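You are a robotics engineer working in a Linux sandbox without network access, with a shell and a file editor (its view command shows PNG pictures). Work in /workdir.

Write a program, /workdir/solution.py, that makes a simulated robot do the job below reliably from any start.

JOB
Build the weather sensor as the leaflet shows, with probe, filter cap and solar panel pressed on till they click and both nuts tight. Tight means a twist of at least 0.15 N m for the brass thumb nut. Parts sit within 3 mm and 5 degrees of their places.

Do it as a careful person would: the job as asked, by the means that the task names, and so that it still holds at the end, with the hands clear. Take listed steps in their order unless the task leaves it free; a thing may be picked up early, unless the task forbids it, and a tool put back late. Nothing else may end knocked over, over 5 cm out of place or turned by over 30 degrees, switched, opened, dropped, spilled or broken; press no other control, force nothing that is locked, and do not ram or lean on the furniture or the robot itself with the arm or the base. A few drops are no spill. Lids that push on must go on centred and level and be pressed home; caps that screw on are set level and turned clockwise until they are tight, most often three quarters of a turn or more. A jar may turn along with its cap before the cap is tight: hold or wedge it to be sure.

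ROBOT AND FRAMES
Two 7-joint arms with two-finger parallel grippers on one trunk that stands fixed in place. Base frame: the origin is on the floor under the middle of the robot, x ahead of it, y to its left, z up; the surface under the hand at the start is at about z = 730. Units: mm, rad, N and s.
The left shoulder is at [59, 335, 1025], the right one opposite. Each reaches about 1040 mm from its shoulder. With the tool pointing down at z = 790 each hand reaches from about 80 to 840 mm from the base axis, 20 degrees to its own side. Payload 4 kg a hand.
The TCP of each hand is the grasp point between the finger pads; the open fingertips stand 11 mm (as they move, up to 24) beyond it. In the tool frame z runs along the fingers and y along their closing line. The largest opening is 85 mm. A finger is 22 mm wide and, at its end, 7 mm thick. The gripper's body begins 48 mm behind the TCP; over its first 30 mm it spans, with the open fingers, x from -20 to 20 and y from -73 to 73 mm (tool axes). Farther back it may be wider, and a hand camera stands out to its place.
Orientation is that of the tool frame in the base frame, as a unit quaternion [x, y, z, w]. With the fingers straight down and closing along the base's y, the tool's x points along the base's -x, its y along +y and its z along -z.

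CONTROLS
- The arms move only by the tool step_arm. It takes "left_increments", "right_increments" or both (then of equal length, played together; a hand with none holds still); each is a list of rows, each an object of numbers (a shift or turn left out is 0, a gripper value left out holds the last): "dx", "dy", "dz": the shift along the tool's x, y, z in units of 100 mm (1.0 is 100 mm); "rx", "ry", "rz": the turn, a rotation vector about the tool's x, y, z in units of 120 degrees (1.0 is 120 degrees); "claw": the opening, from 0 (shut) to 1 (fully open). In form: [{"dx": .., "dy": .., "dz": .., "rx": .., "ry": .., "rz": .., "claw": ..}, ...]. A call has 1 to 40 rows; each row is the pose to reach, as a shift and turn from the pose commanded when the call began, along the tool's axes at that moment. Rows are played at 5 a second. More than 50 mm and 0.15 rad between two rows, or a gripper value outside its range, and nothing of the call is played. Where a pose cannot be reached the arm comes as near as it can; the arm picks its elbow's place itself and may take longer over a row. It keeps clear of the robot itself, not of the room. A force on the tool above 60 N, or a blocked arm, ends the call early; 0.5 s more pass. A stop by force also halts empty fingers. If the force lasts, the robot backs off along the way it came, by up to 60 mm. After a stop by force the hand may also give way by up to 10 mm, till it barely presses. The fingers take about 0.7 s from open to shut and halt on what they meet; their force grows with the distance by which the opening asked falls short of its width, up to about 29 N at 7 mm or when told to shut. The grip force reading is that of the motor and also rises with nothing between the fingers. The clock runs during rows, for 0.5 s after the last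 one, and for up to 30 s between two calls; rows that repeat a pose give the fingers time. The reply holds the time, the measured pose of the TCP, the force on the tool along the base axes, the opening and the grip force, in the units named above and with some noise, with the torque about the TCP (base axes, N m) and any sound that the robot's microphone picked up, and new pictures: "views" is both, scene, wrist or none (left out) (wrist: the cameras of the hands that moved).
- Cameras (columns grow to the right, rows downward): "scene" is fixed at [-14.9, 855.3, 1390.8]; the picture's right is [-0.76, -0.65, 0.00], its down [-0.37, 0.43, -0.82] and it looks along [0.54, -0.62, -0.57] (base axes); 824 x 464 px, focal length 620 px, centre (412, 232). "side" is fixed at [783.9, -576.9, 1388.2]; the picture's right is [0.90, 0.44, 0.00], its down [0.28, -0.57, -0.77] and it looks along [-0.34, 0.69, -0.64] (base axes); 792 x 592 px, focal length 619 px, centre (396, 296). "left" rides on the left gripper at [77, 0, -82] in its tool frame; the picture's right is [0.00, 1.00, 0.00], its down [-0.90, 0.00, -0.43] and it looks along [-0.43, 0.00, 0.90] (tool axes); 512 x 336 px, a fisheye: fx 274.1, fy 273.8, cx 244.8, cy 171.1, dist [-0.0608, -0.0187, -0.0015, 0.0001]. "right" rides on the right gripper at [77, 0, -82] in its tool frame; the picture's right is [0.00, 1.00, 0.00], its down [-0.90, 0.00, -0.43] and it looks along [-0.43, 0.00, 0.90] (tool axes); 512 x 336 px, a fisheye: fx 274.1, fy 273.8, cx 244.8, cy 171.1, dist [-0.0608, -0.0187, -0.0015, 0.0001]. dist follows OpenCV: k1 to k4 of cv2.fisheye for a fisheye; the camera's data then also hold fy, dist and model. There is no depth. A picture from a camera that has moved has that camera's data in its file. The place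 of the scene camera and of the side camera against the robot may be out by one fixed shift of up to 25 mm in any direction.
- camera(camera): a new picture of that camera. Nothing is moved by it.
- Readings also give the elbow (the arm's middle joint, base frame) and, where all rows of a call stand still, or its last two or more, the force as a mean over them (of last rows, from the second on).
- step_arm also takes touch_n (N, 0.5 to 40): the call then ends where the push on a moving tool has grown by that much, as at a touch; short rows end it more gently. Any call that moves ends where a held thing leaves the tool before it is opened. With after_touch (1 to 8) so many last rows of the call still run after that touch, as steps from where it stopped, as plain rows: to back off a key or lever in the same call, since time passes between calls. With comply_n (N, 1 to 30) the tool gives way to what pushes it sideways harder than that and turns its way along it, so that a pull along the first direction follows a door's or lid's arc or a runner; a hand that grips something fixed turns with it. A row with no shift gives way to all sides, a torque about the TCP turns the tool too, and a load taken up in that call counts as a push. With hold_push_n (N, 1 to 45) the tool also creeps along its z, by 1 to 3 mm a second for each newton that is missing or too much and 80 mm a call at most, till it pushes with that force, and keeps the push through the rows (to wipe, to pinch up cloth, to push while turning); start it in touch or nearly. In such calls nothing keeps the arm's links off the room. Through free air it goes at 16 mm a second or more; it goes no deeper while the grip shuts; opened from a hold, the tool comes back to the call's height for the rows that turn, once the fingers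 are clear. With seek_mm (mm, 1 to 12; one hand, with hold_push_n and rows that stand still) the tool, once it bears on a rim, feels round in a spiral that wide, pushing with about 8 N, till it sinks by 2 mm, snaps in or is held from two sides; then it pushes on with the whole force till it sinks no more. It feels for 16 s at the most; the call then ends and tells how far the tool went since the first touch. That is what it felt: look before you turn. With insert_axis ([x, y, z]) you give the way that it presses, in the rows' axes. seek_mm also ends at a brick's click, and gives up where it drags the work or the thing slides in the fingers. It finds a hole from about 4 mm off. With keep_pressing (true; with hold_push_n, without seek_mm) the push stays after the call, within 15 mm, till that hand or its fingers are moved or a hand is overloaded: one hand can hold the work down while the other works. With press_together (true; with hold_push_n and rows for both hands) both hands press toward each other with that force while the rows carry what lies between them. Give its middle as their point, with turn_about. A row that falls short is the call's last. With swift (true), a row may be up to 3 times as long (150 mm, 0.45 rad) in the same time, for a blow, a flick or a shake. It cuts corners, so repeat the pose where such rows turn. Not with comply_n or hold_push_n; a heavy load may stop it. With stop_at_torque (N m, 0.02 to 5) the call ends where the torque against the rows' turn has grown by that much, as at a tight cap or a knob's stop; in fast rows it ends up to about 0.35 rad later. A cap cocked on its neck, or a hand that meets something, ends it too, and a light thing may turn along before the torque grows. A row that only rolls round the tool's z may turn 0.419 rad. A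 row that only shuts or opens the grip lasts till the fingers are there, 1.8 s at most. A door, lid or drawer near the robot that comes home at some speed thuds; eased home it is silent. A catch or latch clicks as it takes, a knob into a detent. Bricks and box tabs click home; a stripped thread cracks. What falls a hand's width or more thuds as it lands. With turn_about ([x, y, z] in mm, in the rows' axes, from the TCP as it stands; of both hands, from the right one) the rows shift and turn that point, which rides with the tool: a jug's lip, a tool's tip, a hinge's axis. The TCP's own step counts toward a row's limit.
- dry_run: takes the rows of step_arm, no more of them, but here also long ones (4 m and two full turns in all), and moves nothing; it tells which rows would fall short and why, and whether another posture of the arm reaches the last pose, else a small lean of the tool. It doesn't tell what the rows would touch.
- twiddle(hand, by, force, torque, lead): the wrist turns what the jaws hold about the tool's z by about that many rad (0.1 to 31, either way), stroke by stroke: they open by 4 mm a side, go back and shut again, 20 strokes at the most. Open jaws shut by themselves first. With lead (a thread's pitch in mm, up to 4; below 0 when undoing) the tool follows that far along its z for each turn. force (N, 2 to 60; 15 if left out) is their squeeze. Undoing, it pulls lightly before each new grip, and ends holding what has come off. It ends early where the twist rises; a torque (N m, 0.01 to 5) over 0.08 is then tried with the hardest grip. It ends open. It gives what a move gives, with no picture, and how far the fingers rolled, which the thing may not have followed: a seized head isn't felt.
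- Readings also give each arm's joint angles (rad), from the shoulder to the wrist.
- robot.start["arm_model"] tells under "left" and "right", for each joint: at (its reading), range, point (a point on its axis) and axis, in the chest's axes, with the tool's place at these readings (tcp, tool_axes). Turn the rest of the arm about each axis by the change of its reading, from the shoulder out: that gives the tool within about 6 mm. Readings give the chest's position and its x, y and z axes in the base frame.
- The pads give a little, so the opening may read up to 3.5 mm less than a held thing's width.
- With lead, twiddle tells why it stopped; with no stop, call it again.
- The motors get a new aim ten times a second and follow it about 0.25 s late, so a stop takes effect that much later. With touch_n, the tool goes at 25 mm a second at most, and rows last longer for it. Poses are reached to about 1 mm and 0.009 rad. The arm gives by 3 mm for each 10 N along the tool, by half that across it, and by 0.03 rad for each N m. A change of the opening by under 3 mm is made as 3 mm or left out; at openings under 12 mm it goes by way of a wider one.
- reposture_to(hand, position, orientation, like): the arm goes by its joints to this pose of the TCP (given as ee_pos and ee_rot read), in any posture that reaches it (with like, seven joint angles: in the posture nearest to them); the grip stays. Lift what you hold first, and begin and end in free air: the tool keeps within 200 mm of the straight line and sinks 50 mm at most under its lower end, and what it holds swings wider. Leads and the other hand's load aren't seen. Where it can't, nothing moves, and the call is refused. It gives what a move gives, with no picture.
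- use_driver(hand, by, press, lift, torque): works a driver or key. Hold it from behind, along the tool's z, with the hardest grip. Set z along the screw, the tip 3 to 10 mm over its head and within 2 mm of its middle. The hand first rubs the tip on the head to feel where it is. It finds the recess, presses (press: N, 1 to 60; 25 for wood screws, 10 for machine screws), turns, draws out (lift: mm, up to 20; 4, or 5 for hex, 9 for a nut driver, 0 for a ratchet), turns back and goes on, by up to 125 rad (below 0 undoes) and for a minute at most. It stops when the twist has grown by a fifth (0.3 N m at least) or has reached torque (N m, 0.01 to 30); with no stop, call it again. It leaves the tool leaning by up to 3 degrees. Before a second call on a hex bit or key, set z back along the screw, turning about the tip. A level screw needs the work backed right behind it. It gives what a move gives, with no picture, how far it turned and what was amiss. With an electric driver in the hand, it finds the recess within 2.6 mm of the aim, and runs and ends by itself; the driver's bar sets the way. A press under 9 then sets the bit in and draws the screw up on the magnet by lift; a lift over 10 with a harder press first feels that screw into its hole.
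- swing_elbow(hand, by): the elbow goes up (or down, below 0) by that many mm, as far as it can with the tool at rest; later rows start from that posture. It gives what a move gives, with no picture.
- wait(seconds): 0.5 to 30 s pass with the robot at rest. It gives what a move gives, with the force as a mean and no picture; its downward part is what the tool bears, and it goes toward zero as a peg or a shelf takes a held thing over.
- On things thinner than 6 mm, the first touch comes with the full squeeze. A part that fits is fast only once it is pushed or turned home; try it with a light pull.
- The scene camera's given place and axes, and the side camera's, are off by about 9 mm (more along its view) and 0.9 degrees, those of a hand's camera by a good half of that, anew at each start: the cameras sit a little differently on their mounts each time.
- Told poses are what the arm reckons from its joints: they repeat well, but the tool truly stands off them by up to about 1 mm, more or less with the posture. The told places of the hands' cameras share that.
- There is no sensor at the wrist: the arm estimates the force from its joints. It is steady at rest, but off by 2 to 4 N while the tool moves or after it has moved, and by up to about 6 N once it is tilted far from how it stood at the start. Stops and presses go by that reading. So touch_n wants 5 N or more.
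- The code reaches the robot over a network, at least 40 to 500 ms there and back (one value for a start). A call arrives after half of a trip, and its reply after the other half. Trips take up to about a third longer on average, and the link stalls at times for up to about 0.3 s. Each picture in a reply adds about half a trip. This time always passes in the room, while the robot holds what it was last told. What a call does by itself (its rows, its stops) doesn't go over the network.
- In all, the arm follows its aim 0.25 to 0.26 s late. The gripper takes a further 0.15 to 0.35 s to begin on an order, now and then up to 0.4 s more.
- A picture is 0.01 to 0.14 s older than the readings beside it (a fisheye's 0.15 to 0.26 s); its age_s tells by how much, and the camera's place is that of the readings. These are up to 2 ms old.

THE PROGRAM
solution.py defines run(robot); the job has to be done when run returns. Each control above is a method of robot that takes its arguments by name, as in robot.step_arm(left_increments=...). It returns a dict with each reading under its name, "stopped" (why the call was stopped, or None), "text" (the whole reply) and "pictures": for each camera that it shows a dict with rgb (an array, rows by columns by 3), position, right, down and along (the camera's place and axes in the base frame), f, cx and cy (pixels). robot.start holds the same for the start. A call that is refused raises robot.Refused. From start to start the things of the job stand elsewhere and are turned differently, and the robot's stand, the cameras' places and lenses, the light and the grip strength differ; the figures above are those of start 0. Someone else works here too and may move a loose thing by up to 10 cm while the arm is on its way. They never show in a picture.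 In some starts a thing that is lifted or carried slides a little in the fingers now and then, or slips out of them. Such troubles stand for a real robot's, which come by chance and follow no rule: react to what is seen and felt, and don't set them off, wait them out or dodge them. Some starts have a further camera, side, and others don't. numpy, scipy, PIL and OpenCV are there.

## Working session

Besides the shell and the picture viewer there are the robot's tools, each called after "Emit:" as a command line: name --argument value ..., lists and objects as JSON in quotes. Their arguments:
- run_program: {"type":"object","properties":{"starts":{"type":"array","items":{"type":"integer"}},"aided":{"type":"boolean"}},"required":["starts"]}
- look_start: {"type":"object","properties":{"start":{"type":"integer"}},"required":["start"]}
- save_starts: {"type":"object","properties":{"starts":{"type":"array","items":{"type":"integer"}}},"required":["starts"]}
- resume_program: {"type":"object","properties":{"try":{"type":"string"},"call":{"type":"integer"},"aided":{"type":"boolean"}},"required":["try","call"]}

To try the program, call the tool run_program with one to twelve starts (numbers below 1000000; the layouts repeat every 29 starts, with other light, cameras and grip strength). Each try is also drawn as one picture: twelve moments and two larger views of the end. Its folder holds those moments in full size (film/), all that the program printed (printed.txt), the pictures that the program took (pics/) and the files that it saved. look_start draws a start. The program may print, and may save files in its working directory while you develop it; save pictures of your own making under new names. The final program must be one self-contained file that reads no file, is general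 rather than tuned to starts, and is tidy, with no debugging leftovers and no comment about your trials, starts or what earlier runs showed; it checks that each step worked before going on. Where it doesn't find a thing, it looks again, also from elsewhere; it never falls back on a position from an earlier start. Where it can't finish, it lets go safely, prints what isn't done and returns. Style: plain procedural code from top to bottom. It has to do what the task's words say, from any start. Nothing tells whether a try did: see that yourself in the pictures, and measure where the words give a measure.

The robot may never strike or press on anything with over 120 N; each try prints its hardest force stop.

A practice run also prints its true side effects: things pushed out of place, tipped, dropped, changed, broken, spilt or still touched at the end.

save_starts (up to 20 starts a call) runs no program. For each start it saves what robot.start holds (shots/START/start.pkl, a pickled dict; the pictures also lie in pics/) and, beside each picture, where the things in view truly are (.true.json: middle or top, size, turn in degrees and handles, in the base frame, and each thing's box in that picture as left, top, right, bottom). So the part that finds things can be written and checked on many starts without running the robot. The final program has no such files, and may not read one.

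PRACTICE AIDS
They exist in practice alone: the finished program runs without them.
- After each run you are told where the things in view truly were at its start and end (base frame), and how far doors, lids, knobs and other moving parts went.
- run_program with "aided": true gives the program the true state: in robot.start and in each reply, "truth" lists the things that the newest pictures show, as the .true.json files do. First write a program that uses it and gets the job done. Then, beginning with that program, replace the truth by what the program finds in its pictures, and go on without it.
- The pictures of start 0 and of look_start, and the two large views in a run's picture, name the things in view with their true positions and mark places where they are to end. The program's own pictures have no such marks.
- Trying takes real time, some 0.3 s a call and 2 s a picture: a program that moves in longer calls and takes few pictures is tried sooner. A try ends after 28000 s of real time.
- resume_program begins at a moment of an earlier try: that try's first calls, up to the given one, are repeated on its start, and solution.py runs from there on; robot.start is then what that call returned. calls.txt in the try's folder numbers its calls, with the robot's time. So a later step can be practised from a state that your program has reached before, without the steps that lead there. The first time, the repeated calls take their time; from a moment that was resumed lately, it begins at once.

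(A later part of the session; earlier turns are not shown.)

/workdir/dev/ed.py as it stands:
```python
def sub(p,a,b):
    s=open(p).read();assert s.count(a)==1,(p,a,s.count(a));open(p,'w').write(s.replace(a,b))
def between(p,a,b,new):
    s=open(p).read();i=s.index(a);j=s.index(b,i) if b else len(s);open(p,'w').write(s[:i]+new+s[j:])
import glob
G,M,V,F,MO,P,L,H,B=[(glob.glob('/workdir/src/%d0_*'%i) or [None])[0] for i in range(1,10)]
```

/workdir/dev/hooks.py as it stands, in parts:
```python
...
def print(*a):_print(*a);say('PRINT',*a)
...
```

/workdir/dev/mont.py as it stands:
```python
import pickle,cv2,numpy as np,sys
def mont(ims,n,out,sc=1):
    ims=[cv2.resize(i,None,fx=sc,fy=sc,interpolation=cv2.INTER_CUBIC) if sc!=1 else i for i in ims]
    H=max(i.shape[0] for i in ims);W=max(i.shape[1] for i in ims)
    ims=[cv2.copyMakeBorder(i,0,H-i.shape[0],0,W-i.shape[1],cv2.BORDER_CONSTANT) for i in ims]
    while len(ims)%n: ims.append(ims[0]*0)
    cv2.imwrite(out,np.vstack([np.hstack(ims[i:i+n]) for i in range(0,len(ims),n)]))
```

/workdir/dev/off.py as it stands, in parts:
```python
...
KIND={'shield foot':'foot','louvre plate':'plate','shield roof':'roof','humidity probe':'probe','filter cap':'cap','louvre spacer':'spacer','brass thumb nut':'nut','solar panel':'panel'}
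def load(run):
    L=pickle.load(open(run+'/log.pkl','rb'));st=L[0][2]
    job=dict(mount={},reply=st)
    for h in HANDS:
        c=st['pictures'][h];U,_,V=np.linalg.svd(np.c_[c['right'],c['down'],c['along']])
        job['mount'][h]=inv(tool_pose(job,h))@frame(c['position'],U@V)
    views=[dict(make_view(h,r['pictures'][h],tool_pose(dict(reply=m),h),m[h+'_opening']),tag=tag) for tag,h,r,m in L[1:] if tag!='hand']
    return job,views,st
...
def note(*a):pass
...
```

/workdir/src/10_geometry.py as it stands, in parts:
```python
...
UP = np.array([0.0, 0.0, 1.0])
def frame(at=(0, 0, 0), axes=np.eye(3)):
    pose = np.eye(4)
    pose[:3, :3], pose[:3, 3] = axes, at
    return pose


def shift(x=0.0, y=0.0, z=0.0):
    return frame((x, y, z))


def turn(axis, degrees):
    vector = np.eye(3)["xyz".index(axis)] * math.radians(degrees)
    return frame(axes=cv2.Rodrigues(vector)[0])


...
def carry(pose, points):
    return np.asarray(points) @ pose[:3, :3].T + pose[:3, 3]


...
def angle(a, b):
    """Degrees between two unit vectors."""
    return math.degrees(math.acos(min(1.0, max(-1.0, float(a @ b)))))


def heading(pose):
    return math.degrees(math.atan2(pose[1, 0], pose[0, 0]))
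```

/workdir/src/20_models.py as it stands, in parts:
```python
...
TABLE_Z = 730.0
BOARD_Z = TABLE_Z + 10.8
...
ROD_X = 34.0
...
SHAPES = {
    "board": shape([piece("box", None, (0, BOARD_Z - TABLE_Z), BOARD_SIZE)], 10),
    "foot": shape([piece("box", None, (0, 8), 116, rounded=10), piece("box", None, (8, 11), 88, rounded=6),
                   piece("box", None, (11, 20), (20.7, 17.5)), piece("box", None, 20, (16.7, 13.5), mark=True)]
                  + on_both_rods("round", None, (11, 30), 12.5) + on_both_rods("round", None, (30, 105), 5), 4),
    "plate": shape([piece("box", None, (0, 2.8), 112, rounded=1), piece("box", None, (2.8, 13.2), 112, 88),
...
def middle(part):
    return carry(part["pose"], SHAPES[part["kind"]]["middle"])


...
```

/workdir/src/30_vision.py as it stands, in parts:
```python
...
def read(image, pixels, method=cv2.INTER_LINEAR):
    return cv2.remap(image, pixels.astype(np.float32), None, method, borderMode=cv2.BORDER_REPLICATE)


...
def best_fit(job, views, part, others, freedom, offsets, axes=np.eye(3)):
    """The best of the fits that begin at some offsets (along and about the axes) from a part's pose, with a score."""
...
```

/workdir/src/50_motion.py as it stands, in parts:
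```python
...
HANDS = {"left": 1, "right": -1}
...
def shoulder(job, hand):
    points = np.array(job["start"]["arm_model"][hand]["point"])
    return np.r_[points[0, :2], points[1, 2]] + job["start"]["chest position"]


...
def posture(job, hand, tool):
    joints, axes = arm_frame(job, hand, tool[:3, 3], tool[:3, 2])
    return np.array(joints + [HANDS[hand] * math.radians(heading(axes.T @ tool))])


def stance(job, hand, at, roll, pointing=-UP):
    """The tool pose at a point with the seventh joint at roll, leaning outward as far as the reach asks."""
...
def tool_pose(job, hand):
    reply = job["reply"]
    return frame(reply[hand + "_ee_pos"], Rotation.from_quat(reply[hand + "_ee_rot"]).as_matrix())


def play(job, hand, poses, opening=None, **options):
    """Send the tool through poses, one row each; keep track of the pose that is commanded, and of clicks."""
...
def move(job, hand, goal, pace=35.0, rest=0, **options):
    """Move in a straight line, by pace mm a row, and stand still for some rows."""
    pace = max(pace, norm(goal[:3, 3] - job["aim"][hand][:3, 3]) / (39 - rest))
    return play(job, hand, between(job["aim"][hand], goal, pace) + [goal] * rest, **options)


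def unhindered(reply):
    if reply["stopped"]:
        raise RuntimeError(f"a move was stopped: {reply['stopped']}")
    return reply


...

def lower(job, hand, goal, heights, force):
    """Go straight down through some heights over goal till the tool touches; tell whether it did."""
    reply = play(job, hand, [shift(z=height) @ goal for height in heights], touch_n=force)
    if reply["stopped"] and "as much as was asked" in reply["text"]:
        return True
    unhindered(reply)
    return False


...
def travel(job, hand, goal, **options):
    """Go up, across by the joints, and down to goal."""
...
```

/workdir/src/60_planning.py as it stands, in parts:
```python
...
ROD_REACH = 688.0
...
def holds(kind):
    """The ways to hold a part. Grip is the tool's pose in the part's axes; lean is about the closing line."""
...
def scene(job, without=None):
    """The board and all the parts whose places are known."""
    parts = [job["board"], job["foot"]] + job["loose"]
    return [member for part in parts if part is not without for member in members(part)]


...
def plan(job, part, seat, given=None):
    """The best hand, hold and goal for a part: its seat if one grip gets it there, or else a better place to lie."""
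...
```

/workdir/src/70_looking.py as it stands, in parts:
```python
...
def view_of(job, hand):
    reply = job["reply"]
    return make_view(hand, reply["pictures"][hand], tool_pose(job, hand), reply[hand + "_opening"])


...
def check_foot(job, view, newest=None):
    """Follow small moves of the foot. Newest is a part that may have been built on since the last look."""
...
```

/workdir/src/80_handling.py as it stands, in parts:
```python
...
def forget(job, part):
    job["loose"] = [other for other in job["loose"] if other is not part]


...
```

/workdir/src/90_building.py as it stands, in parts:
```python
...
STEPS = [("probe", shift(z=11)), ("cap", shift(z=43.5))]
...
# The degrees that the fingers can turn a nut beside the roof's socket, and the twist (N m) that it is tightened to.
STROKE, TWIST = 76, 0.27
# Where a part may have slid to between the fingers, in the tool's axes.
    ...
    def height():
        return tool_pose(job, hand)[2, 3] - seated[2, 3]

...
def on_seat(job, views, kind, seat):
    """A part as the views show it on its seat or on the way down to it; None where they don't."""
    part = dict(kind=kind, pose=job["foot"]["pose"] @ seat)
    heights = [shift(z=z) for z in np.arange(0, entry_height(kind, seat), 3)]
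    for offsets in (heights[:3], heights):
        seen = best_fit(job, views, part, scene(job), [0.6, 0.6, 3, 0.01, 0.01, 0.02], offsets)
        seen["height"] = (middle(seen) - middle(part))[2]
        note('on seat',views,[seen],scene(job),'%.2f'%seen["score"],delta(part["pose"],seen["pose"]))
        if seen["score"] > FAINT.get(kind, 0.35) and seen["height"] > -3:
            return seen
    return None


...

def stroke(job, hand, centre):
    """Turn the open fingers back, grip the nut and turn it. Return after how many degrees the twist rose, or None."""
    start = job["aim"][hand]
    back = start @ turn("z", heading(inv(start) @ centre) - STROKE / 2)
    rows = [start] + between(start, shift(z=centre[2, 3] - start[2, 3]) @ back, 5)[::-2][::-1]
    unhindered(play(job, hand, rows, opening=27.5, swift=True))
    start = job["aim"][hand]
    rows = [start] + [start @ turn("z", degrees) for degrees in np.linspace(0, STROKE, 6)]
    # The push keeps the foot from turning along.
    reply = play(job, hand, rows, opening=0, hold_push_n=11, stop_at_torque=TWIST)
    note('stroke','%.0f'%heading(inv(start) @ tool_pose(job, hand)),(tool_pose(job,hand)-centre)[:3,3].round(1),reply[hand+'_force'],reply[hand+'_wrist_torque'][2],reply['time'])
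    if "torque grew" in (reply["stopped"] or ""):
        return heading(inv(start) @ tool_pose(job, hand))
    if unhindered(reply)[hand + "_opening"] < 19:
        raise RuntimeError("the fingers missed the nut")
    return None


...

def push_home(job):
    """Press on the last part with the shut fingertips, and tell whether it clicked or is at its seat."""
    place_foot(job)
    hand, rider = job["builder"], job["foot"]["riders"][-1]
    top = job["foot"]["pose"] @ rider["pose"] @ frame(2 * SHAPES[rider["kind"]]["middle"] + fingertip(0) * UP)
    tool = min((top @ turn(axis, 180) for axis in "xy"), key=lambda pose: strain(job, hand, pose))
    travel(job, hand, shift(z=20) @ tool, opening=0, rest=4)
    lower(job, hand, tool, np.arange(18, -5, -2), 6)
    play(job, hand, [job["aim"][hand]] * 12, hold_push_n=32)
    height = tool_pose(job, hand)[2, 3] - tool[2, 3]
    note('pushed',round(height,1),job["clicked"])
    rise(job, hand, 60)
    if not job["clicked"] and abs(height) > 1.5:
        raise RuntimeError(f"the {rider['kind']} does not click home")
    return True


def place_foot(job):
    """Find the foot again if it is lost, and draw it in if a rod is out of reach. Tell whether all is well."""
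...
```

```bash
cd /workdir && python - <<'E'
exec(open('dev/ed.py').read())
between(B,'def stroke(','def push_home(','''def nut_grip(job, seat):
    """Look at the last nut from above. Return the tool's pose for a grip on it beside the socket, and its height."""
    hand, foot = job["builder"], job["foot"]
    grips = [turn("z", yaw) @ holds("nut")[0]["grip"] for yaw in (0, 180)]
    grip = min(grips, key=lambda pose: abs(posture(job, hand, foot["pose"] @ seat @ pose)[6]))
    travel(job, hand, shift(z=45) @ foot["pose"] @ seat @ grip, opening=32, rest=2, views="wrist")
    view = view_of(job, hand)
    check_foot(job, view)
    seen = best_fit(job, [view], dict(kind="nut", pose=foot["pose"] @ seat), [], ON_ROD, [shift(z=z) for z in (0, 3, 6)])
    off = (inv(foot["pose"] @ seat) @ seen["pose"])[:3, 3]
    note('nut',[view],[seen],[],'%.2f'%seen["score"],off.round(1))
    if seen["score"] < 0.3:
        raise RuntimeError("the nut is not seen on its rod")
    return foot["pose"] @ seat @ shift(*off[:2]) @ grip, off[2]


def run_down(job, seat):
    """Give a nut most of its turns in long strokes, with the fingertips just above the roof's socket."""
    hand = job["builder"]
    start = stance(job, hand, nut_grip(job, seat)[0][:3, 3] + 6 * UP, -2.6 * HANDS[hand])
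    travel(job, hand, shift(z=15) @ start)
    unhindered(move(job, hand, start, pace=5, touch_n=9))
    job["foot"]["riders"][-1].update(pose=seat, run_down=True)
    for stroke in range(6):
        unhindered(roll_by(job, hand, -298 * (stroke > 0), opening=28))
        reply = roll_by(job, hand, 298, opening=17)
        note('long',reply[hand+'_force'],reply[hand+'_opening'],(tool_pose(job,hand)-start)[:3,3].round(1),reply['time'])
        if reply["stopped"] or reply[hand + "_opening"] < 19:
            break
    roll_by(job, hand, 0, opening=28)


def tighten(job, seat):
    """Turn a nut till the twist keeps rising as soon as the fingers turn, and see that it is down."""
    place_foot(job)
    if not job["foot"]["riders"][-1].get("run_down"):
        run_down(job, seat)
    hand, centre, held_fast = job["builder"], nut_grip(job, seat)[0], []
    unhindered(move(job, hand, centre, pace=5, touch_n=9))
    for _ in range(24):
        last = sum(held_fast[-3:]) >= 2
        back, up = heading(inv(job["aim"][hand]) @ centre) - STROKE / 2, centre[2, 3] - job["aim"][hand][2, 3]
        unhindered(roll_by(job, hand, back, up, opening=27.5, swift=True))
        if roll_by(job, hand, 0, opening=0)[hand + "_opening"] < 19:
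            raise RuntimeError("the fingers missed the nut")
        # The push keeps the foot from turning along.
        start = job["aim"][hand]
        reply = roll_by(job, hand, STROKE, hold_push_n=10, stop_at_torque=TWIST * (1.6 if last else 1))
        held_fast.append(bool(reply["stopped"]) and heading(inv(start) @ tool_pose(job, hand)) < STROKE / 2)
        note('stroke','%.0f'%heading(inv(start) @ tool_pose(job, hand)),(tool_pose(job,hand)-centre)[:3,3].round(1),reply[hand+'_force'],reply[hand+'_wrist_torque'][2],reply['time'])
        if last:
            break
    roll_by(job, hand, 0, opening=27.5)
    if nut_grip(job, seat)[1] > 3 or not (last or job["mishaps"]):
        raise RuntimeError("the nut is not tight yet")
    return True


''')
sub(B,'STROKE, TWIST = 76, 0.27','STROKE, TWIST = 70, 0.27\nON_ROD = [0.6, 0.6, 3, 0.01, 0.01, 0.02]')
sub(B,'scene(job), [0.6, 0.6, 3, 0.01, 0.01, 0.02], offsets)','scene(job), ON_ROD, offsets)')
sub(MO,'def lower(','''def roll_by(job, hand, degrees, up=0.0, **options):
    """Turn the tool about its own axis, after a first row that gives the fingers their time."""
    shares = np.linspace(0, 1, 1 + math.ceil(abs(degrees) / 22 + abs(up) / 50))
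    return play(job, hand, [shift(z=up * s) @ job["aim"][hand] @ turn("z", degrees * s) for s in shares], **options)


def lower(''')
E
cat > dev/t25.py <<'E'
exec(open('/workdir/dev/off.py').read())
import json
for s in range(int(sys.argv[1]),29,2):
    st=pickle.load(open('shots/%d/start.pkl'%s,'rb'))
    T={}
    for f in glob.glob('shots/%d/pics/*.true.json'%s):
        for t in json.load(open(f))['things']:T[t['name'],tuple(t['centre'])]=t
    parts=[]
    cal=[r for r in glob.glob('runs/00[56]_start*') if int(r.split('start')[1])%29==s]
    cp=pickle.load(open(cal[0]+'/cal.pkl','rb'))['parts'] if cal else []
    for t in T.values():
        if 'board' in t['name'] and 'blue' in t['name']:board=dict(kind='board',pose=shift(*t['centre'][:2],TABLE_Z))
        if t['name'] not in KIND:continue
        k=KIND[t['name']];c=np.array(t['centre'])
        if t['tilt']==0:p=shift(*c[:2],BOARD_Z if t['foot_top_z'][0]>735 else TABLE_Z)@turn('z',t['yaw'])
        else:
            m=[q for q in cp if q['kind']==k and norm(middle(q)-c)<10]
            if m:p=frame(c-middle(m[0]))@m[0]['pose']
            elif t['tilt']<12:p=shift(*c[:2],BOARD_Z)@turn('z',t['yaw'])
            else:p=frame(c)@turn('z',t['yaw'])@turn('y',t['tilt'])@frame(-SHAPES[k]['middle'])
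        parts.append(dict(kind=k,pose=p))
    job=dict(start=st,board=board,foot=dict([p for p in parts if p['kind']=='foot'][0],riders=[]),loose=[p for p in parts if p['kind']!='foot'],builder='left',mishaps=0)
    out=[];t0=time.time()
    rods = carry(job['foot']["pose"], [(-ROD_X, 0, 0), (ROD_X, 0, 0)]);rr=norm((rods - shoulder(job, 'left'))[:, :2], axis=1).max()
    if rr>ROD_REACH+3:
        w=plan(job,job['foot'],None);out.append('FOOT %.0f %s'%(rr,w and (w['goal']-job['foot']['pose'])[:2,3].round()))
        if w:job['foot']['pose']=w['goal']
    for kind,seat in STEPS:
        for it in range(5):
            ps=sorted([p for p in job['loose'] if p['kind']==kind],key=lambda p:norm(middle(p)-middle(job['foot']))-300*p.get('v',0))
            if not ps:out.append(kind+' absent');break
            for p in ps:
                w=plan(job,p,job['foot']['pose']@seat)
                if w:break
            tl=angle(p['pose'][:3,2],UP);forget(job,p)
            if not w:out.append('[%s t%.0f NONE %s]'%(kind,tl,middle(p).round()));break
            if (w['purpose']!='seat' and tl>12) or w['cost']>7:out.append('[%s t%.0f %s %s L%d c%.0f]'%(kind,tl,w['hand'][0],w['purpose'],w['hold']['lean'],w['cost']))
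            elif w['purpose']!='seat':out.append('.')
            if w['purpose']=='seat':break
            job['loose'].append(dict(kind=kind,pose=w['goal'],v=1))
        else:out.append(kind+' LOOP')
        job['foot']['riders'].append(dict(kind=kind,pose=seat))
    print(s,''.join(out),'%.0fs'%(time.time()-t0),flush=True)
E
(python dev/t25.py 0 > tmp/o0 2>&1 & python dev/t25.py 1 > tmp/o1 2>&1; wait); sort -n tmp/o0 tmp/o1
```

```text
                            ^^^^^
                            ^^^^^
    job=dict(start=st,board=board,foot=dict([p for p in parts if p['kind']=='foot'][0],riders=[]),loose=[p for p in parts if p['kind']!='foot'],builder='left',mishaps=0)
    job=dict(start=st,board=board,foot=dict([p for p in parts if p['kind']=='foot'][0],riders=[]),loose=[p for p in parts if p['kind']!='foot'],builder='left',mishaps=0)
  File "/workdir/dev/t25.py", line 22, in <module>
  File "/workdir/dev/t25.py", line 22, in <module>
NameError: name 'board' is not defined. Did you mean: 'load'?
NameError: name 'board' is not defined. Did you mean: 'load'?
Traceback (most recent call last):
Traceback (most recent call last):
```

```bash
cd /workdir && ls && wc -l src/*.py && cat src/10_geometry.py src/20_models.py
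```

```text
dev
pics
runs
shots
solution.py
src
start0
tmp
   57 src/10_geometry.py
  159 src/20_models.py
  225 src/30_vision.py
  237 src/40_finding.py
  168 src/50_motion.py
  154 src/60_planning.py
  139 src/70_looking.py
  126 src/80_handling.py
  319 src/90_building.py
 1584 total
import functools
import itertools
import math
import re

import cv2
import numpy as np
from numpy.linalg import inv, norm
from scipy.spatial.transform import Rotation

# ---------------------------------------------------------------- geometry
# A pose is a 4 x 4 matrix. Lengths are in mm.

UP = np.array([0.0, 0.0, 1.0])


def frame(at=(0, 0, 0), axes=np.eye(3)):
    pose = np.eye(4)
    pose[:3, :3], pose[:3, 3] = axes, at
    return pose


def shift(x=0.0, y=0.0, z=0.0):
    return frame((x, y, z))


def turn(axis, degrees):
    vector = np.eye(3)["xyz".index(axis)] * math.radians(degrees)
    return frame(axes=cv2.Rodrigues(vector)[0])


def from_step(step):
    """The pose that a shift and a rotation vector (six numbers) stand for."""
    return frame(step[:3], cv2.Rodrigues(np.array(step[3:], float))[0])


def to_step(pose):
    return np.r_[pose[:3, 3], Rotation.from_matrix(pose[:3, :3]).as_rotvec()]


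def carry(pose, points):
    return np.asarray(points) @ pose[:3, :3].T + pose[:3, 3]


def unit(vectors):
    return vectors / (norm(vectors, axis=-1, keepdims=True) + 1e-12)


def angle(a, b):
    """Degrees between two unit vectors."""
    return math.degrees(math.acos(min(1.0, max(-1.0, float(a @ b)))))


def heading(pose):
    return math.degrees(math.atan2(pose[1, 0], pose[0, 0]))


# ---------------------------------------------------------------- shapes
# Every thing is a few boxes and round pieces that stand along its z axis.

TABLE_Z = 730.0
BOARD_Z = TABLE_Z + 10.8
BOARD_SIZE = np.array([320.0, 796.0])
ROD_X = 34.0
ROD_TOP = 106.0
COLOURS = ("dark", "blue", "brass")


def piece(shape, colour, z, size, top_size=None, at=(0, 0), rounded=0, mark=False):
    """A box or a round piece between two heights. A mark is only an outline: a hole's rim or a print."""
    sizes = [np.broadcast_to(s, 2) / 2 for s in (size, size if top_size is None else top_size)]
    return dict(shape=shape, colour=colour, z=np.broadcast_to(z, 2), halves=sizes, at=np.array(at),
                rounded=rounded, mark=mark)


def rings(solid, count):
    """The corners of a piece's lower and upper outline."""
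    around = np.arange(count) * 2 * math.pi / count
    corners = np.c_[np.cos(around), np.sin(around)]
    if solid["shape"] == "box":
        corners = np.array([[1, 1], [-1, 1], [-1, -1], [1, -1]])
    return [np.c_[corners * half + solid["at"], np.full(len(corners), z)]
            for half, z in zip(solid["halves"], solid["z"])]


def dotted(start, end, gap, margin=0.0):
    """Rows of point and direction along a straight edge."""
    length = norm(end - start) - 2 * margin
    count = max(1, round(length / gap))
    along = margin + (np.arange(count) + 0.5) / count * length
    return np.c_[start + along[:, None] * unit(end - start), np.tile(unit(end - start), (count, 1))]


def outside(planes, points):
    """How far each point lies outside the nearest piece; below zero it is inside."""
    return ((planes[..., :3] @ points.T) - planes[..., 3:]).max(axis=1).min(axis=0)


def shape(solids, gap):
    """Edge points, bounding planes and coloured surface points of a list of pieces."""
    edges, marks, planes, skin = [], [np.zeros((0, 6))], [], []
    for solid in solids:
        girth = 2 * math.pi * solid["halves"][0].mean()
        step = min(gap, girth / 16)
        low, high = rings(solid, round(girth / step))
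        lines = marks if solid["mark"] else edges
        for ring in (high,) if solid["mark"] else (low, high):
            if solid["shape"] == "round":
                lines.append(np.c_[ring, unit(np.roll(ring, -1, 0) - np.roll(ring, 1, 0))])
            else:
                lines += [dotted(ring[i - 1], ring[i], step, solid["rounded"] + 0.5) for i in range(4)]
        if solid["mark"]:
            continue
        if solid["shape"] == "box" and not solid["rounded"]:
            edges += [dotted(a, b, step) for a, b in zip(low, high)]
        low, high = rings(solid, 12)
        normals = unit(np.cross(np.roll(low, -1, 0) - low, high - low))
        sides = np.tile(np.c_[normals, (normals * low).sum(1)], (12 // len(low), 1))
        planes.append(np.vstack([sides, [0, 0, -1, -solid["z"][0]], [0, 0, 1, solid["z"][1]]]))
        if solid["colour"]:
            for share in (0.08, 0.5, 0.92):
                ring = low + share * (high - low)
                ring = np.vstack([ring, (ring + np.roll(ring, 1, 0)) / 2]) if len(ring) == 4 else ring
                ring -= 0.15 * (ring - ring.mean(0))
                skin.append(np.c_[ring, np.full(len(ring), COLOURS.index(solid["colour"]))])
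    edges = np.vstack(edges)
    middle = UP * (edges[:, 2].min() + edges[:, 2].max()) / 2
    rounds = [s for s in solids if s["shape"] == "round" and not s["mark"]]
    hull = [dotted(a, b, 5)[:, :3] for s in rounds for a, b in zip(*rings(s, 6))]
    hull = np.vstack([edges[:, :3]] + hull)
    return dict(edges=edges, marks=np.vstack(marks), planes=np.array(planes), skin=np.vstack(skin) if skin else None,
                gap=gap, rounds=rounds, hull=hull, middle=middle, radius=norm(hull - middle, axis=1).max())


def on_both_rods(*args, **kwargs):
    return [piece(*args, at=(x, 0), **kwargs) for x in (-ROD_X, ROD_X)]


SHAPES = {
    "board": shape([piece("box", None, (0, BOARD_Z - TABLE_Z), BOARD_SIZE)], 10),
    "foot": shape([piece("box", None, (0, 8), 116, rounded=10), piece("box", None, (8, 11), 88, rounded=6),
                   piece("box", None, (11, 20), (20.7, 17.5)), piece("box", None, 20, (16.7, 13.5), mark=True)]
                  + on_both_rods("round", None, (11, 30), 12.5) + on_both_rods("round", None, (30, 105), 5), 4),
    "plate": shape([piece("box", None, (0, 2.8), 112, rounded=1), piece("box", None, (2.8, 13.2), 112, 88),
                    piece("box", None, (13.2, 22.2), (45, 61)), piece("box", None, 22.2, (40, 56), mark=True)]
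                   + on_both_rods("round", None, 13.2, 6.6, mark=True), 4),
    "roof": shape([piece("box", None, (0, 2.8), 124, rounded=1), piece("box", None, (2.8, 13.4), 124, 100),
                   piece("box", None, (13.4, 25.4), (22.7, 34.7)), piece("box", None, 25.4, (18.7, 30.7), mark=True)]
                  + on_both_rods("round", None, 13.4, 6.2, mark=True), 4),
    "probe": shape([piece("box", "blue", (0, 10), (16, 13)), piece("round", "blue", (10, 31.5), 15.7),
                    piece("round", "dark", (31.5, 44), 9.6), piece("box", None, 44.2, 3.8, mark=True)], 1.5),
    "cap": shape([piece("round", "brass", (0, 19.5), 16), piece("round", None, 0, 10.4, mark=True)], 1.5),
    "spacer": shape([piece("round", "dark", (0, 18), 12.5)]
                    + [piece("round", None, z, 6.2, mark=True) for z in (0, 18)], 1.5),
    "nut": shape([piece("round", None, (0, 4), 12), piece("round", "brass", (4, 14), 22.8)]
                 + [piece("round", None, z, 5.6, mark=True) for z in (0, 14)], 1.5),
    "panel": shape([piece("box", None, (0, 16), (18, 30)), piece("box", "dark", (16, 22), (40, 70))]
                   + [piece("box", None, 22, (17.6, 15.7), at=(x, y), mark=True)
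                      for x in (-9.4, 9.4) for y in (-25.35, -8.45, 8.45, 25.35)], 4),
}


def fingertip(opening):
    """How far the fingertips stand beyond the TCP."""
    return float(np.interp(opening, [0, 15, 30, 45, 60, 72, 85], [24, 24.1, 23.3, 21.6, 18.9, 15.6, 11]))


def hand_pieces(opening):
    """The gripper in the tool's axes; the last piece is its camera."""
    tip, half = fingertip(opening), opening / 2
    solids = [piece("box", None, (-100, -48), (40, 152)), piece("box", None, (-150, -80), (108, 90), at=(-8, 0)),
              piece("round", None, (-310, -150), 110)]
    for side in (-1, 1):
        solids += [piece("box", None, (tip - 8, tip), (22, 7), at=(0, side * (half + 3.5))),
                   piece("box", None, (tip - 38, tip - 8), (22, 13), at=(0, side * (half + 6.5))),
                   piece("box", None, (-48, tip - 38), (34, 36), at=(0, side * (half + 18)))]
    return solids + [piece("box", None, (-130, -79), (46, 50), at=(82, 0))]


@functools.cache
def hand_shape(opening):
    return shape(hand_pieces(opening), 12)


@functools.cache
def hand_points(opening):
    """Points all over the side of the gripper that faces the work, and over what the fingers sweep as they shut."""
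    points = [hand_shape(opening)["hull"]]
    for solid in hand_pieces(opening) + hand_pieces(max(0, opening - 11))[3:9:3]:
        gap = 3 if solid["z"][1] > -10 else 5.5
        spans = [at + np.linspace(-half, half, math.ceil(2 * half / gap) + 1)
                 for at, half in zip(solid["at"], solid["halves"][1])]
        if solid["shape"] == "box":
            points.append(np.array(list(itertools.product(*spans, solid["z"][1:]))))
    return np.vstack(points)


def moved_planes(pose, planes):
    normals = planes[..., :3] @ pose[:3, :3].T
    return np.concatenate([normals, planes[..., 3:] + normals @ pose[:3, 3:]], axis=-1)


def members(part):
    """A part and those that are built on it (its riders), each with its pose in the base frame."""
    riders = [dict(kind=part["kind"], pose=np.eye(4))] + part.get("riders", [])
    return [dict(kind=rider["kind"], pose=part["pose"] @ rider["pose"]) for rider in riders]


def middle(part):
    return carry(part["pose"], SHAPES[part["kind"]]["middle"])


def turned_over(part):
    return dict(part, pose=part["pose"] @ frame(2 * SHAPES[part["kind"]]["middle"]) @ turn("x", 180))
```

```bash
cd /workdir && cat src/30_vision.py
```

```text
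# ---------------------------------------------------------------- fitting shapes to pictures


def ramp(values, low, high):
    return np.clip((values - low) / (high - low), 0, 1)


def colour_maps(soft):
    """For each pixel, how much it looks like each of COLOURS, whatever the camera's cast and brightness."""
    pixels = soft[:200:3, 70:440:3].reshape(-1, 3)
    level = np.median(pixels.max(1))
    greys = pixels[(pixels.min(1) > 0.72 * pixels.max(1)) & (pixels.max(1) > 0.6 * level) & (pixels.max(1) < 250)]
    if len(greys) > 100:
        cast = np.median(greys / greys.mean(1, keepdims=True), axis=0)
        soft, level = soft / cast, (level + np.median(greys)) / 2
    red, green, blue = soft.transpose(2, 0, 1)
    total, value = soft.sum(2) + 25, soft.max(2)
    warm, teal = (red - blue) / total, (green - (red + blue) / 2) / total
    dark = ramp(value / level, 0.8, 0.55) * ramp((green - red) / total, 0.085, 0.05) * ramp(warm, 0.13, 0.07)
    sky = ramp(warm, -0.08, -0.15) * ramp(teal, 0.045, 0.02) * ramp((green - red) / total, 0.015, 0.04)
    return np.dstack([dark, sky, ramp(warm, 0.08, 0.16)]).astype(np.float32)


def make_view(hand, picture, tool, opening):
    soft = cv2.GaussianBlur(picture["rgb"].astype(np.float32), (0, 0), 0.7)
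    return dict(hand=hand, lens=picture, tool=tool, opening=round(opening), soft=soft, colours=colour_maps(soft),
                load=None)


def camera(job, view):
    return view["tool"] @ job["mount"][view["hand"]]


def project(view, points):
    """Pixels of points that are given in the axes of a hand's fisheye camera."""
    lens = view["lens"]
    across = np.hypot(points[..., 0], points[..., 1]) + 1e-9
    theta = np.arctan2(across, points[..., 2])
    scale = theta * np.polyval([*lens["dist"][::-1], 1], np.minimum(theta, 1.3) ** 2) / across
    return points[..., :2] * scale[..., None] * [lens["f"], lens["fy"]] + [lens["cx"], lens["cy"]]


def in_picture(view, pixels):
    lens, size = view["lens"], np.array(view["soft"].shape[1::-1])
    in_circle = norm(pixels - [lens["cx"], lens["cy"]], axis=-1) < 0.94 * lens["f"]
    return in_circle & (pixels > 3).all(-1) & (pixels < size - 4).all(-1)


def read(image, pixels, method=cv2.INTER_LINEAR):
    return cv2.remap(image, pixels.astype(np.float32), None, method, borderMode=cv2.BORDER_REPLICATE)


def hidden(planes, eye, points):
    """Whether the line from the eye to each point passes through one of the pieces."""
    at_eye = (planes[..., :3] @ eye - planes[..., 3] + 0.15)[..., None]
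    at_point = planes[..., :3] @ points.T - planes[..., 3:] + 0.15
    crossing = at_eye / (at_eye - at_point + 1e-12)
    enters = np.where(at_eye > 0, np.where(at_point > 0, 2, crossing), 0).max(1)
    leaves = np.where((at_eye <= 0) & (at_point > 0), crossing, 1).min(1)
    return (enters < leaves).any(0)


def in_sight(job, view, points, parts):
    """Whether each point is in the picture and neither the hand, its load nor one of parts covers it."""
    lens_pose = camera(job, view)
    eye, centre = lens_pose[:3, 3], points.mean(0)
    spread = norm(points - centre, axis=1).max()
    planes = [moved_planes(view["tool"], hand_shape(view["opening"])["planes"][:-1]) + [0, 0, 0, 1.0]]
    for part in parts + ([view["load"]] if view["load"] else []):
        off_line = norm(np.cross(middle(part) - eye, unit(centre - eye)))
        if off_line < spread + SHAPES[part["kind"]]["radius"]:
            planes.append(moved_planes(part["pose"], SHAPES[part["kind"]]["planes"]))
    return in_picture(view, project(view, carry(inv(lens_pose), points))) & ~hidden(np.vstack(planes), eye, points)


def visible_edges(job, view, part, others):
    """The edge points of a part and of what is built on it, in its own axes, that a view should show."""
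    form = SHAPES[part["kind"]]
    eye = carry(inv(part["pose"]), camera(job, view)[:3, 3])
    edges = [form["edges"], form["marks"][abs(unit(eye - form["marks"][:, :3])[:, 2]) > 0.3]]
    for solid in form["rounds"]:
        toward, radius = eye[:2] - solid["at"], solid["halves"][0][0]
        for side in (-1, 1) if norm(toward) > 2 * radius else ():
            around = math.atan2(toward[1], toward[0]) + side * math.acos(radius / norm(toward))
            at = solid["at"] + radius * np.array([math.cos(around), math.sin(around)])
            foreshortened = min(form["gap"], radius) * norm(eye - solid["z"][1] * UP) / norm(toward)
            edges.append(dotted(np.r_[at, solid["z"][0]], np.r_[at, solid["z"][1]], foreshortened))
    edges, group = np.vstack(edges), members(part)
    edges = [edges[in_sight(job, view, carry(part["pose"], edges[:, :3]), others + group)]]
    for rider, member in zip(part.get("riders", []), group[1:]):
        more = visible_edges(job, view, member, others + [other for other in group if other is not member])
        edges.append(np.c_[carry(rider["pose"], more[:, :3]), more[:, 3:] @ rider["pose"][:3, :3].T])
    return np.vstack(edges)


def edge_pixels(view, to_camera, edges):
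    """For each edge point: its pixel, and the edge's direction and normal in the picture."""
    pixels = project(view, carry(to_camera, edges[:, :3]))
    along = unit(project(view, carry(to_camera, edges[:, :3] + 0.1 * edges[:, 3:])) - pixels)
    return pixels, along, along[:, ::-1] * [1, -1]


def find_edges(view, to_camera, edges, reach):
    """For each edge point: its pixel, its normal, how far along that the picture has an edge, and how clearly."""
    pixels, along, normals = edge_pixels(view, to_camera, edges)
    offsets = np.arange(-reach - 1, reach + 1.01, 0.5)
    lines = pixels[:, None] + offsets[:, None] * normals[:, None]
    before, centre, after = (read(view["soft"], lines + k * along[:, None], cv2.INTER_CUBIC) for k in (-1, 0, 1))
    profile = (before + centre + after) / 3
    slope = norm(profile[:, 2:] - profile[:, :-2], axis=2)
    left, peak, right = slope[:, :-2], slope[:, 1:-1], slope[:, 2:]
    square_on = peak ** 2 / (peak ** 2 + norm(after - before, axis=2)[:, 2:-2] ** 2 + 1e-6)
    clarity = square_on * peak ** 2 / (peak ** 2 + 8 ** 2) * (peak >= left) * (peak > right)
    offsets = offsets[2:-2]
    best = np.arange(len(edges)), (clarity * peak ** 0.25 * np.exp(-0.5 * (offsets / reach) ** 2)).argmax(1)
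    fraction = np.clip((left - right)[best] / ((left - 2 * peak + right)[best] - 1e-6), -1, 1)
    return pixels, normals, offsets[best[1]] + fraction / 4, clarity[best]


def edge_equations(job, view, part, edges, reach):
    """Weighted equations (slopes, misses) for the small step of a part that lays its edges on the picture's."""
    to_camera = inv(camera(job, view)) @ part["pose"]
    pixels, normals, misses, clarity = find_edges(view, to_camera, edges, reach)
    points = edges[:, :3]
    motions = np.stack([np.broadcast_to(a, points.shape) for a in np.eye(3)] + [np.cross(a, points) for a in np.eye(3)])
    slopes = ((project(view, carry(to_camera, points + 1e-4 * motions)) - pixels) * normals).sum(2).T / 1e-4
    weight = np.sqrt(clarity) / (1 + (3 * misses / reach) ** 2) / 0.5
    return slopes * weight[:, None], misses * weight


def adjoint(pose):
    """Turns a small step in a pose's own axes into the same step in the axes that the pose is given in."""
    axes = pose[:3, :3]
    return np.block([[axes, np.cross(pose[:3, 3], axes.T).T], [np.zeros((3, 3)), axes]])


def fit(job, views, part, others, freedom, reaches=(6, 4, 3, 2, 2), axes=np.eye(3)):
    """Refine a part's pose. Freedom is how far it may be off, along and about the axes (the base's, by default)."""
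    part = dict(part)
    pivot = frame(middle(part), axes)
    local, step = inv(pivot) @ part["pose"], np.zeros(6)
    for count, reach in enumerate(reaches):
        if count % 3 == 0:
            sights = [(view, visible_edges(job, view, part, others)) for view in views]
        normal, pull = np.diag(1 / np.square(freedom)), -step / np.square(freedom)
        for view, edges in sights:
            if len(edges):
                slopes, misses = edge_equations(job, view, part, edges, reach)
                slopes = slopes @ adjoint(inv(local))
                normal, pull = normal + slopes.T @ slopes, pull + slopes.T @ misses
        step = step + np.linalg.solve(normal, pull)
        part["pose"] = pivot @ from_step(step) @ local
    return part


def support(job, views, part, others):
    """The share, from 0 to 1, of a part's edges that the views show where its pose puts them."""
    found = []
    for view in views:
        edges = visible_edges(job, view, part, others)
        if len(edges):
            _, _, misses, clarity = find_edges(view, inv(camera(job, view)) @ part["pose"], edges, 1.5)
            found.extend(clarity * np.exp(-0.5 * (misses / 0.8) ** 2))
    return sum(found) / max(len(found), 20)


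def best_fit(job, views, part, others, freedom, offsets, axes=np.eye(3)):
    """The best of the fits that begin at some offsets (along and about the axes) from a part's pose, with a score."""
    pivot, tries = frame(middle(part), axes), []
    for offset in offsets:
        guess = dict(part, pose=pivot @ offset @ inv(pivot) @ part["pose"])
        fitted = fit(job, views, guess, others, freedom, (4, 3, 2, 2), axes)
        tries.append(dict(fitted, score=support(job, views, fitted, others)))
    return max(tries, key=lambda tried: tried["score"])


def plug_contrast(job, views, probe, others):
    """How strongly the views show those edges of the probe that tell how it is turned."""
    steps = [0.0]
    for view in views:
        edges = visible_edges(job, view, probe, others)
        edges = edges[(edges[:, 2] < 9.9) | (edges[:, 2] > 44.1)]
        if len(edges):
            pixels, along, normals = edge_pixels(view, inv(camera(job, view)) @ probe["pose"], edges)
            sides = read(view["soft"], pixels + np.array([normals, along, -normals, -along]) / 2, cv2.INTER_CUBIC)
            steps.extend(np.subtract(*norm(sides[:2] - sides[2:], axis=2)))
    return np.mean(steps)


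def best_spin(job, views, probe, others, freedom, axes=np.eye(3)):
    """The probe, spun about its axis so that its plug matches the views."""
    tries = [fit(job, views, dict(probe, pose=probe["pose"] @ turn("z", spin)), others, freedom, (3, 2, 1.5), axes)
             for spin in range(-84, 96, 12)]
    return max(tries, key=lambda tried: plug_contrast(job, views, tried, others))


def calibrate(job, views, parts, reaches):
    """Adjust how the cameras sit on the hands, together with the parts' poses, till all views agree."""
    hands = list(HANDS)
    freedom = np.concatenate([[5, 5, 5, 0.02, 0.02, 0.02]] * 2 + [[20, 20, 3, 0.05, 0.05, 0.2]] * len(parts))
    for reach in reaches:
        normal, pull = np.diag(1 / freedom ** 2), np.zeros(len(freedom))
        for index, part in enumerate(parts):
            own = np.arange(6) + 12 + 6 * index
            if part["kind"] in ("board", "foot"):
                lifted = part["pose"][2, 3] - (TABLE_Z if part["kind"] == "board" else BOARD_Z)
                stiffness = 1 / np.square([0.05, 0.0005, 0.0005])
                normal[own[2:5], own[2:5]] += stiffness
                pull[own[2:5]] -= stiffness * [lifted, part["pose"][2, 1], -part["pose"][2, 0]]
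            for view in views:
                edges = visible_edges(job, view, part, [other for other in parts if other is not part])
                edges = edges[norm(carry(part["pose"], edges[:, :3]) - camera(job, view)[:3, 3], axis=1) < 450]
                if len(edges):
                    slopes, misses = edge_equations(job, view, part, edges, reach)
                    slopes = np.c_[-slopes @ adjoint(inv(part["pose"]) @ camera(job, view)), slopes]
                    both = np.r_[np.arange(6) + 6 * hands.index(view["hand"]), own]
                    normal[np.ix_(both, both)] += slopes.T @ slopes
                    pull[both] += slopes.T @ misses
        steps = np.linalg.solve(normal, pull).reshape(-1, 6)
        for hand, step in zip(hands, steps):
            job["mount"][hand] = job["mount"][hand] @ from_step(step)
        for part, step in zip(parts, steps[2:]):
            part["pose"] = part["pose"] @ from_step(step)
```

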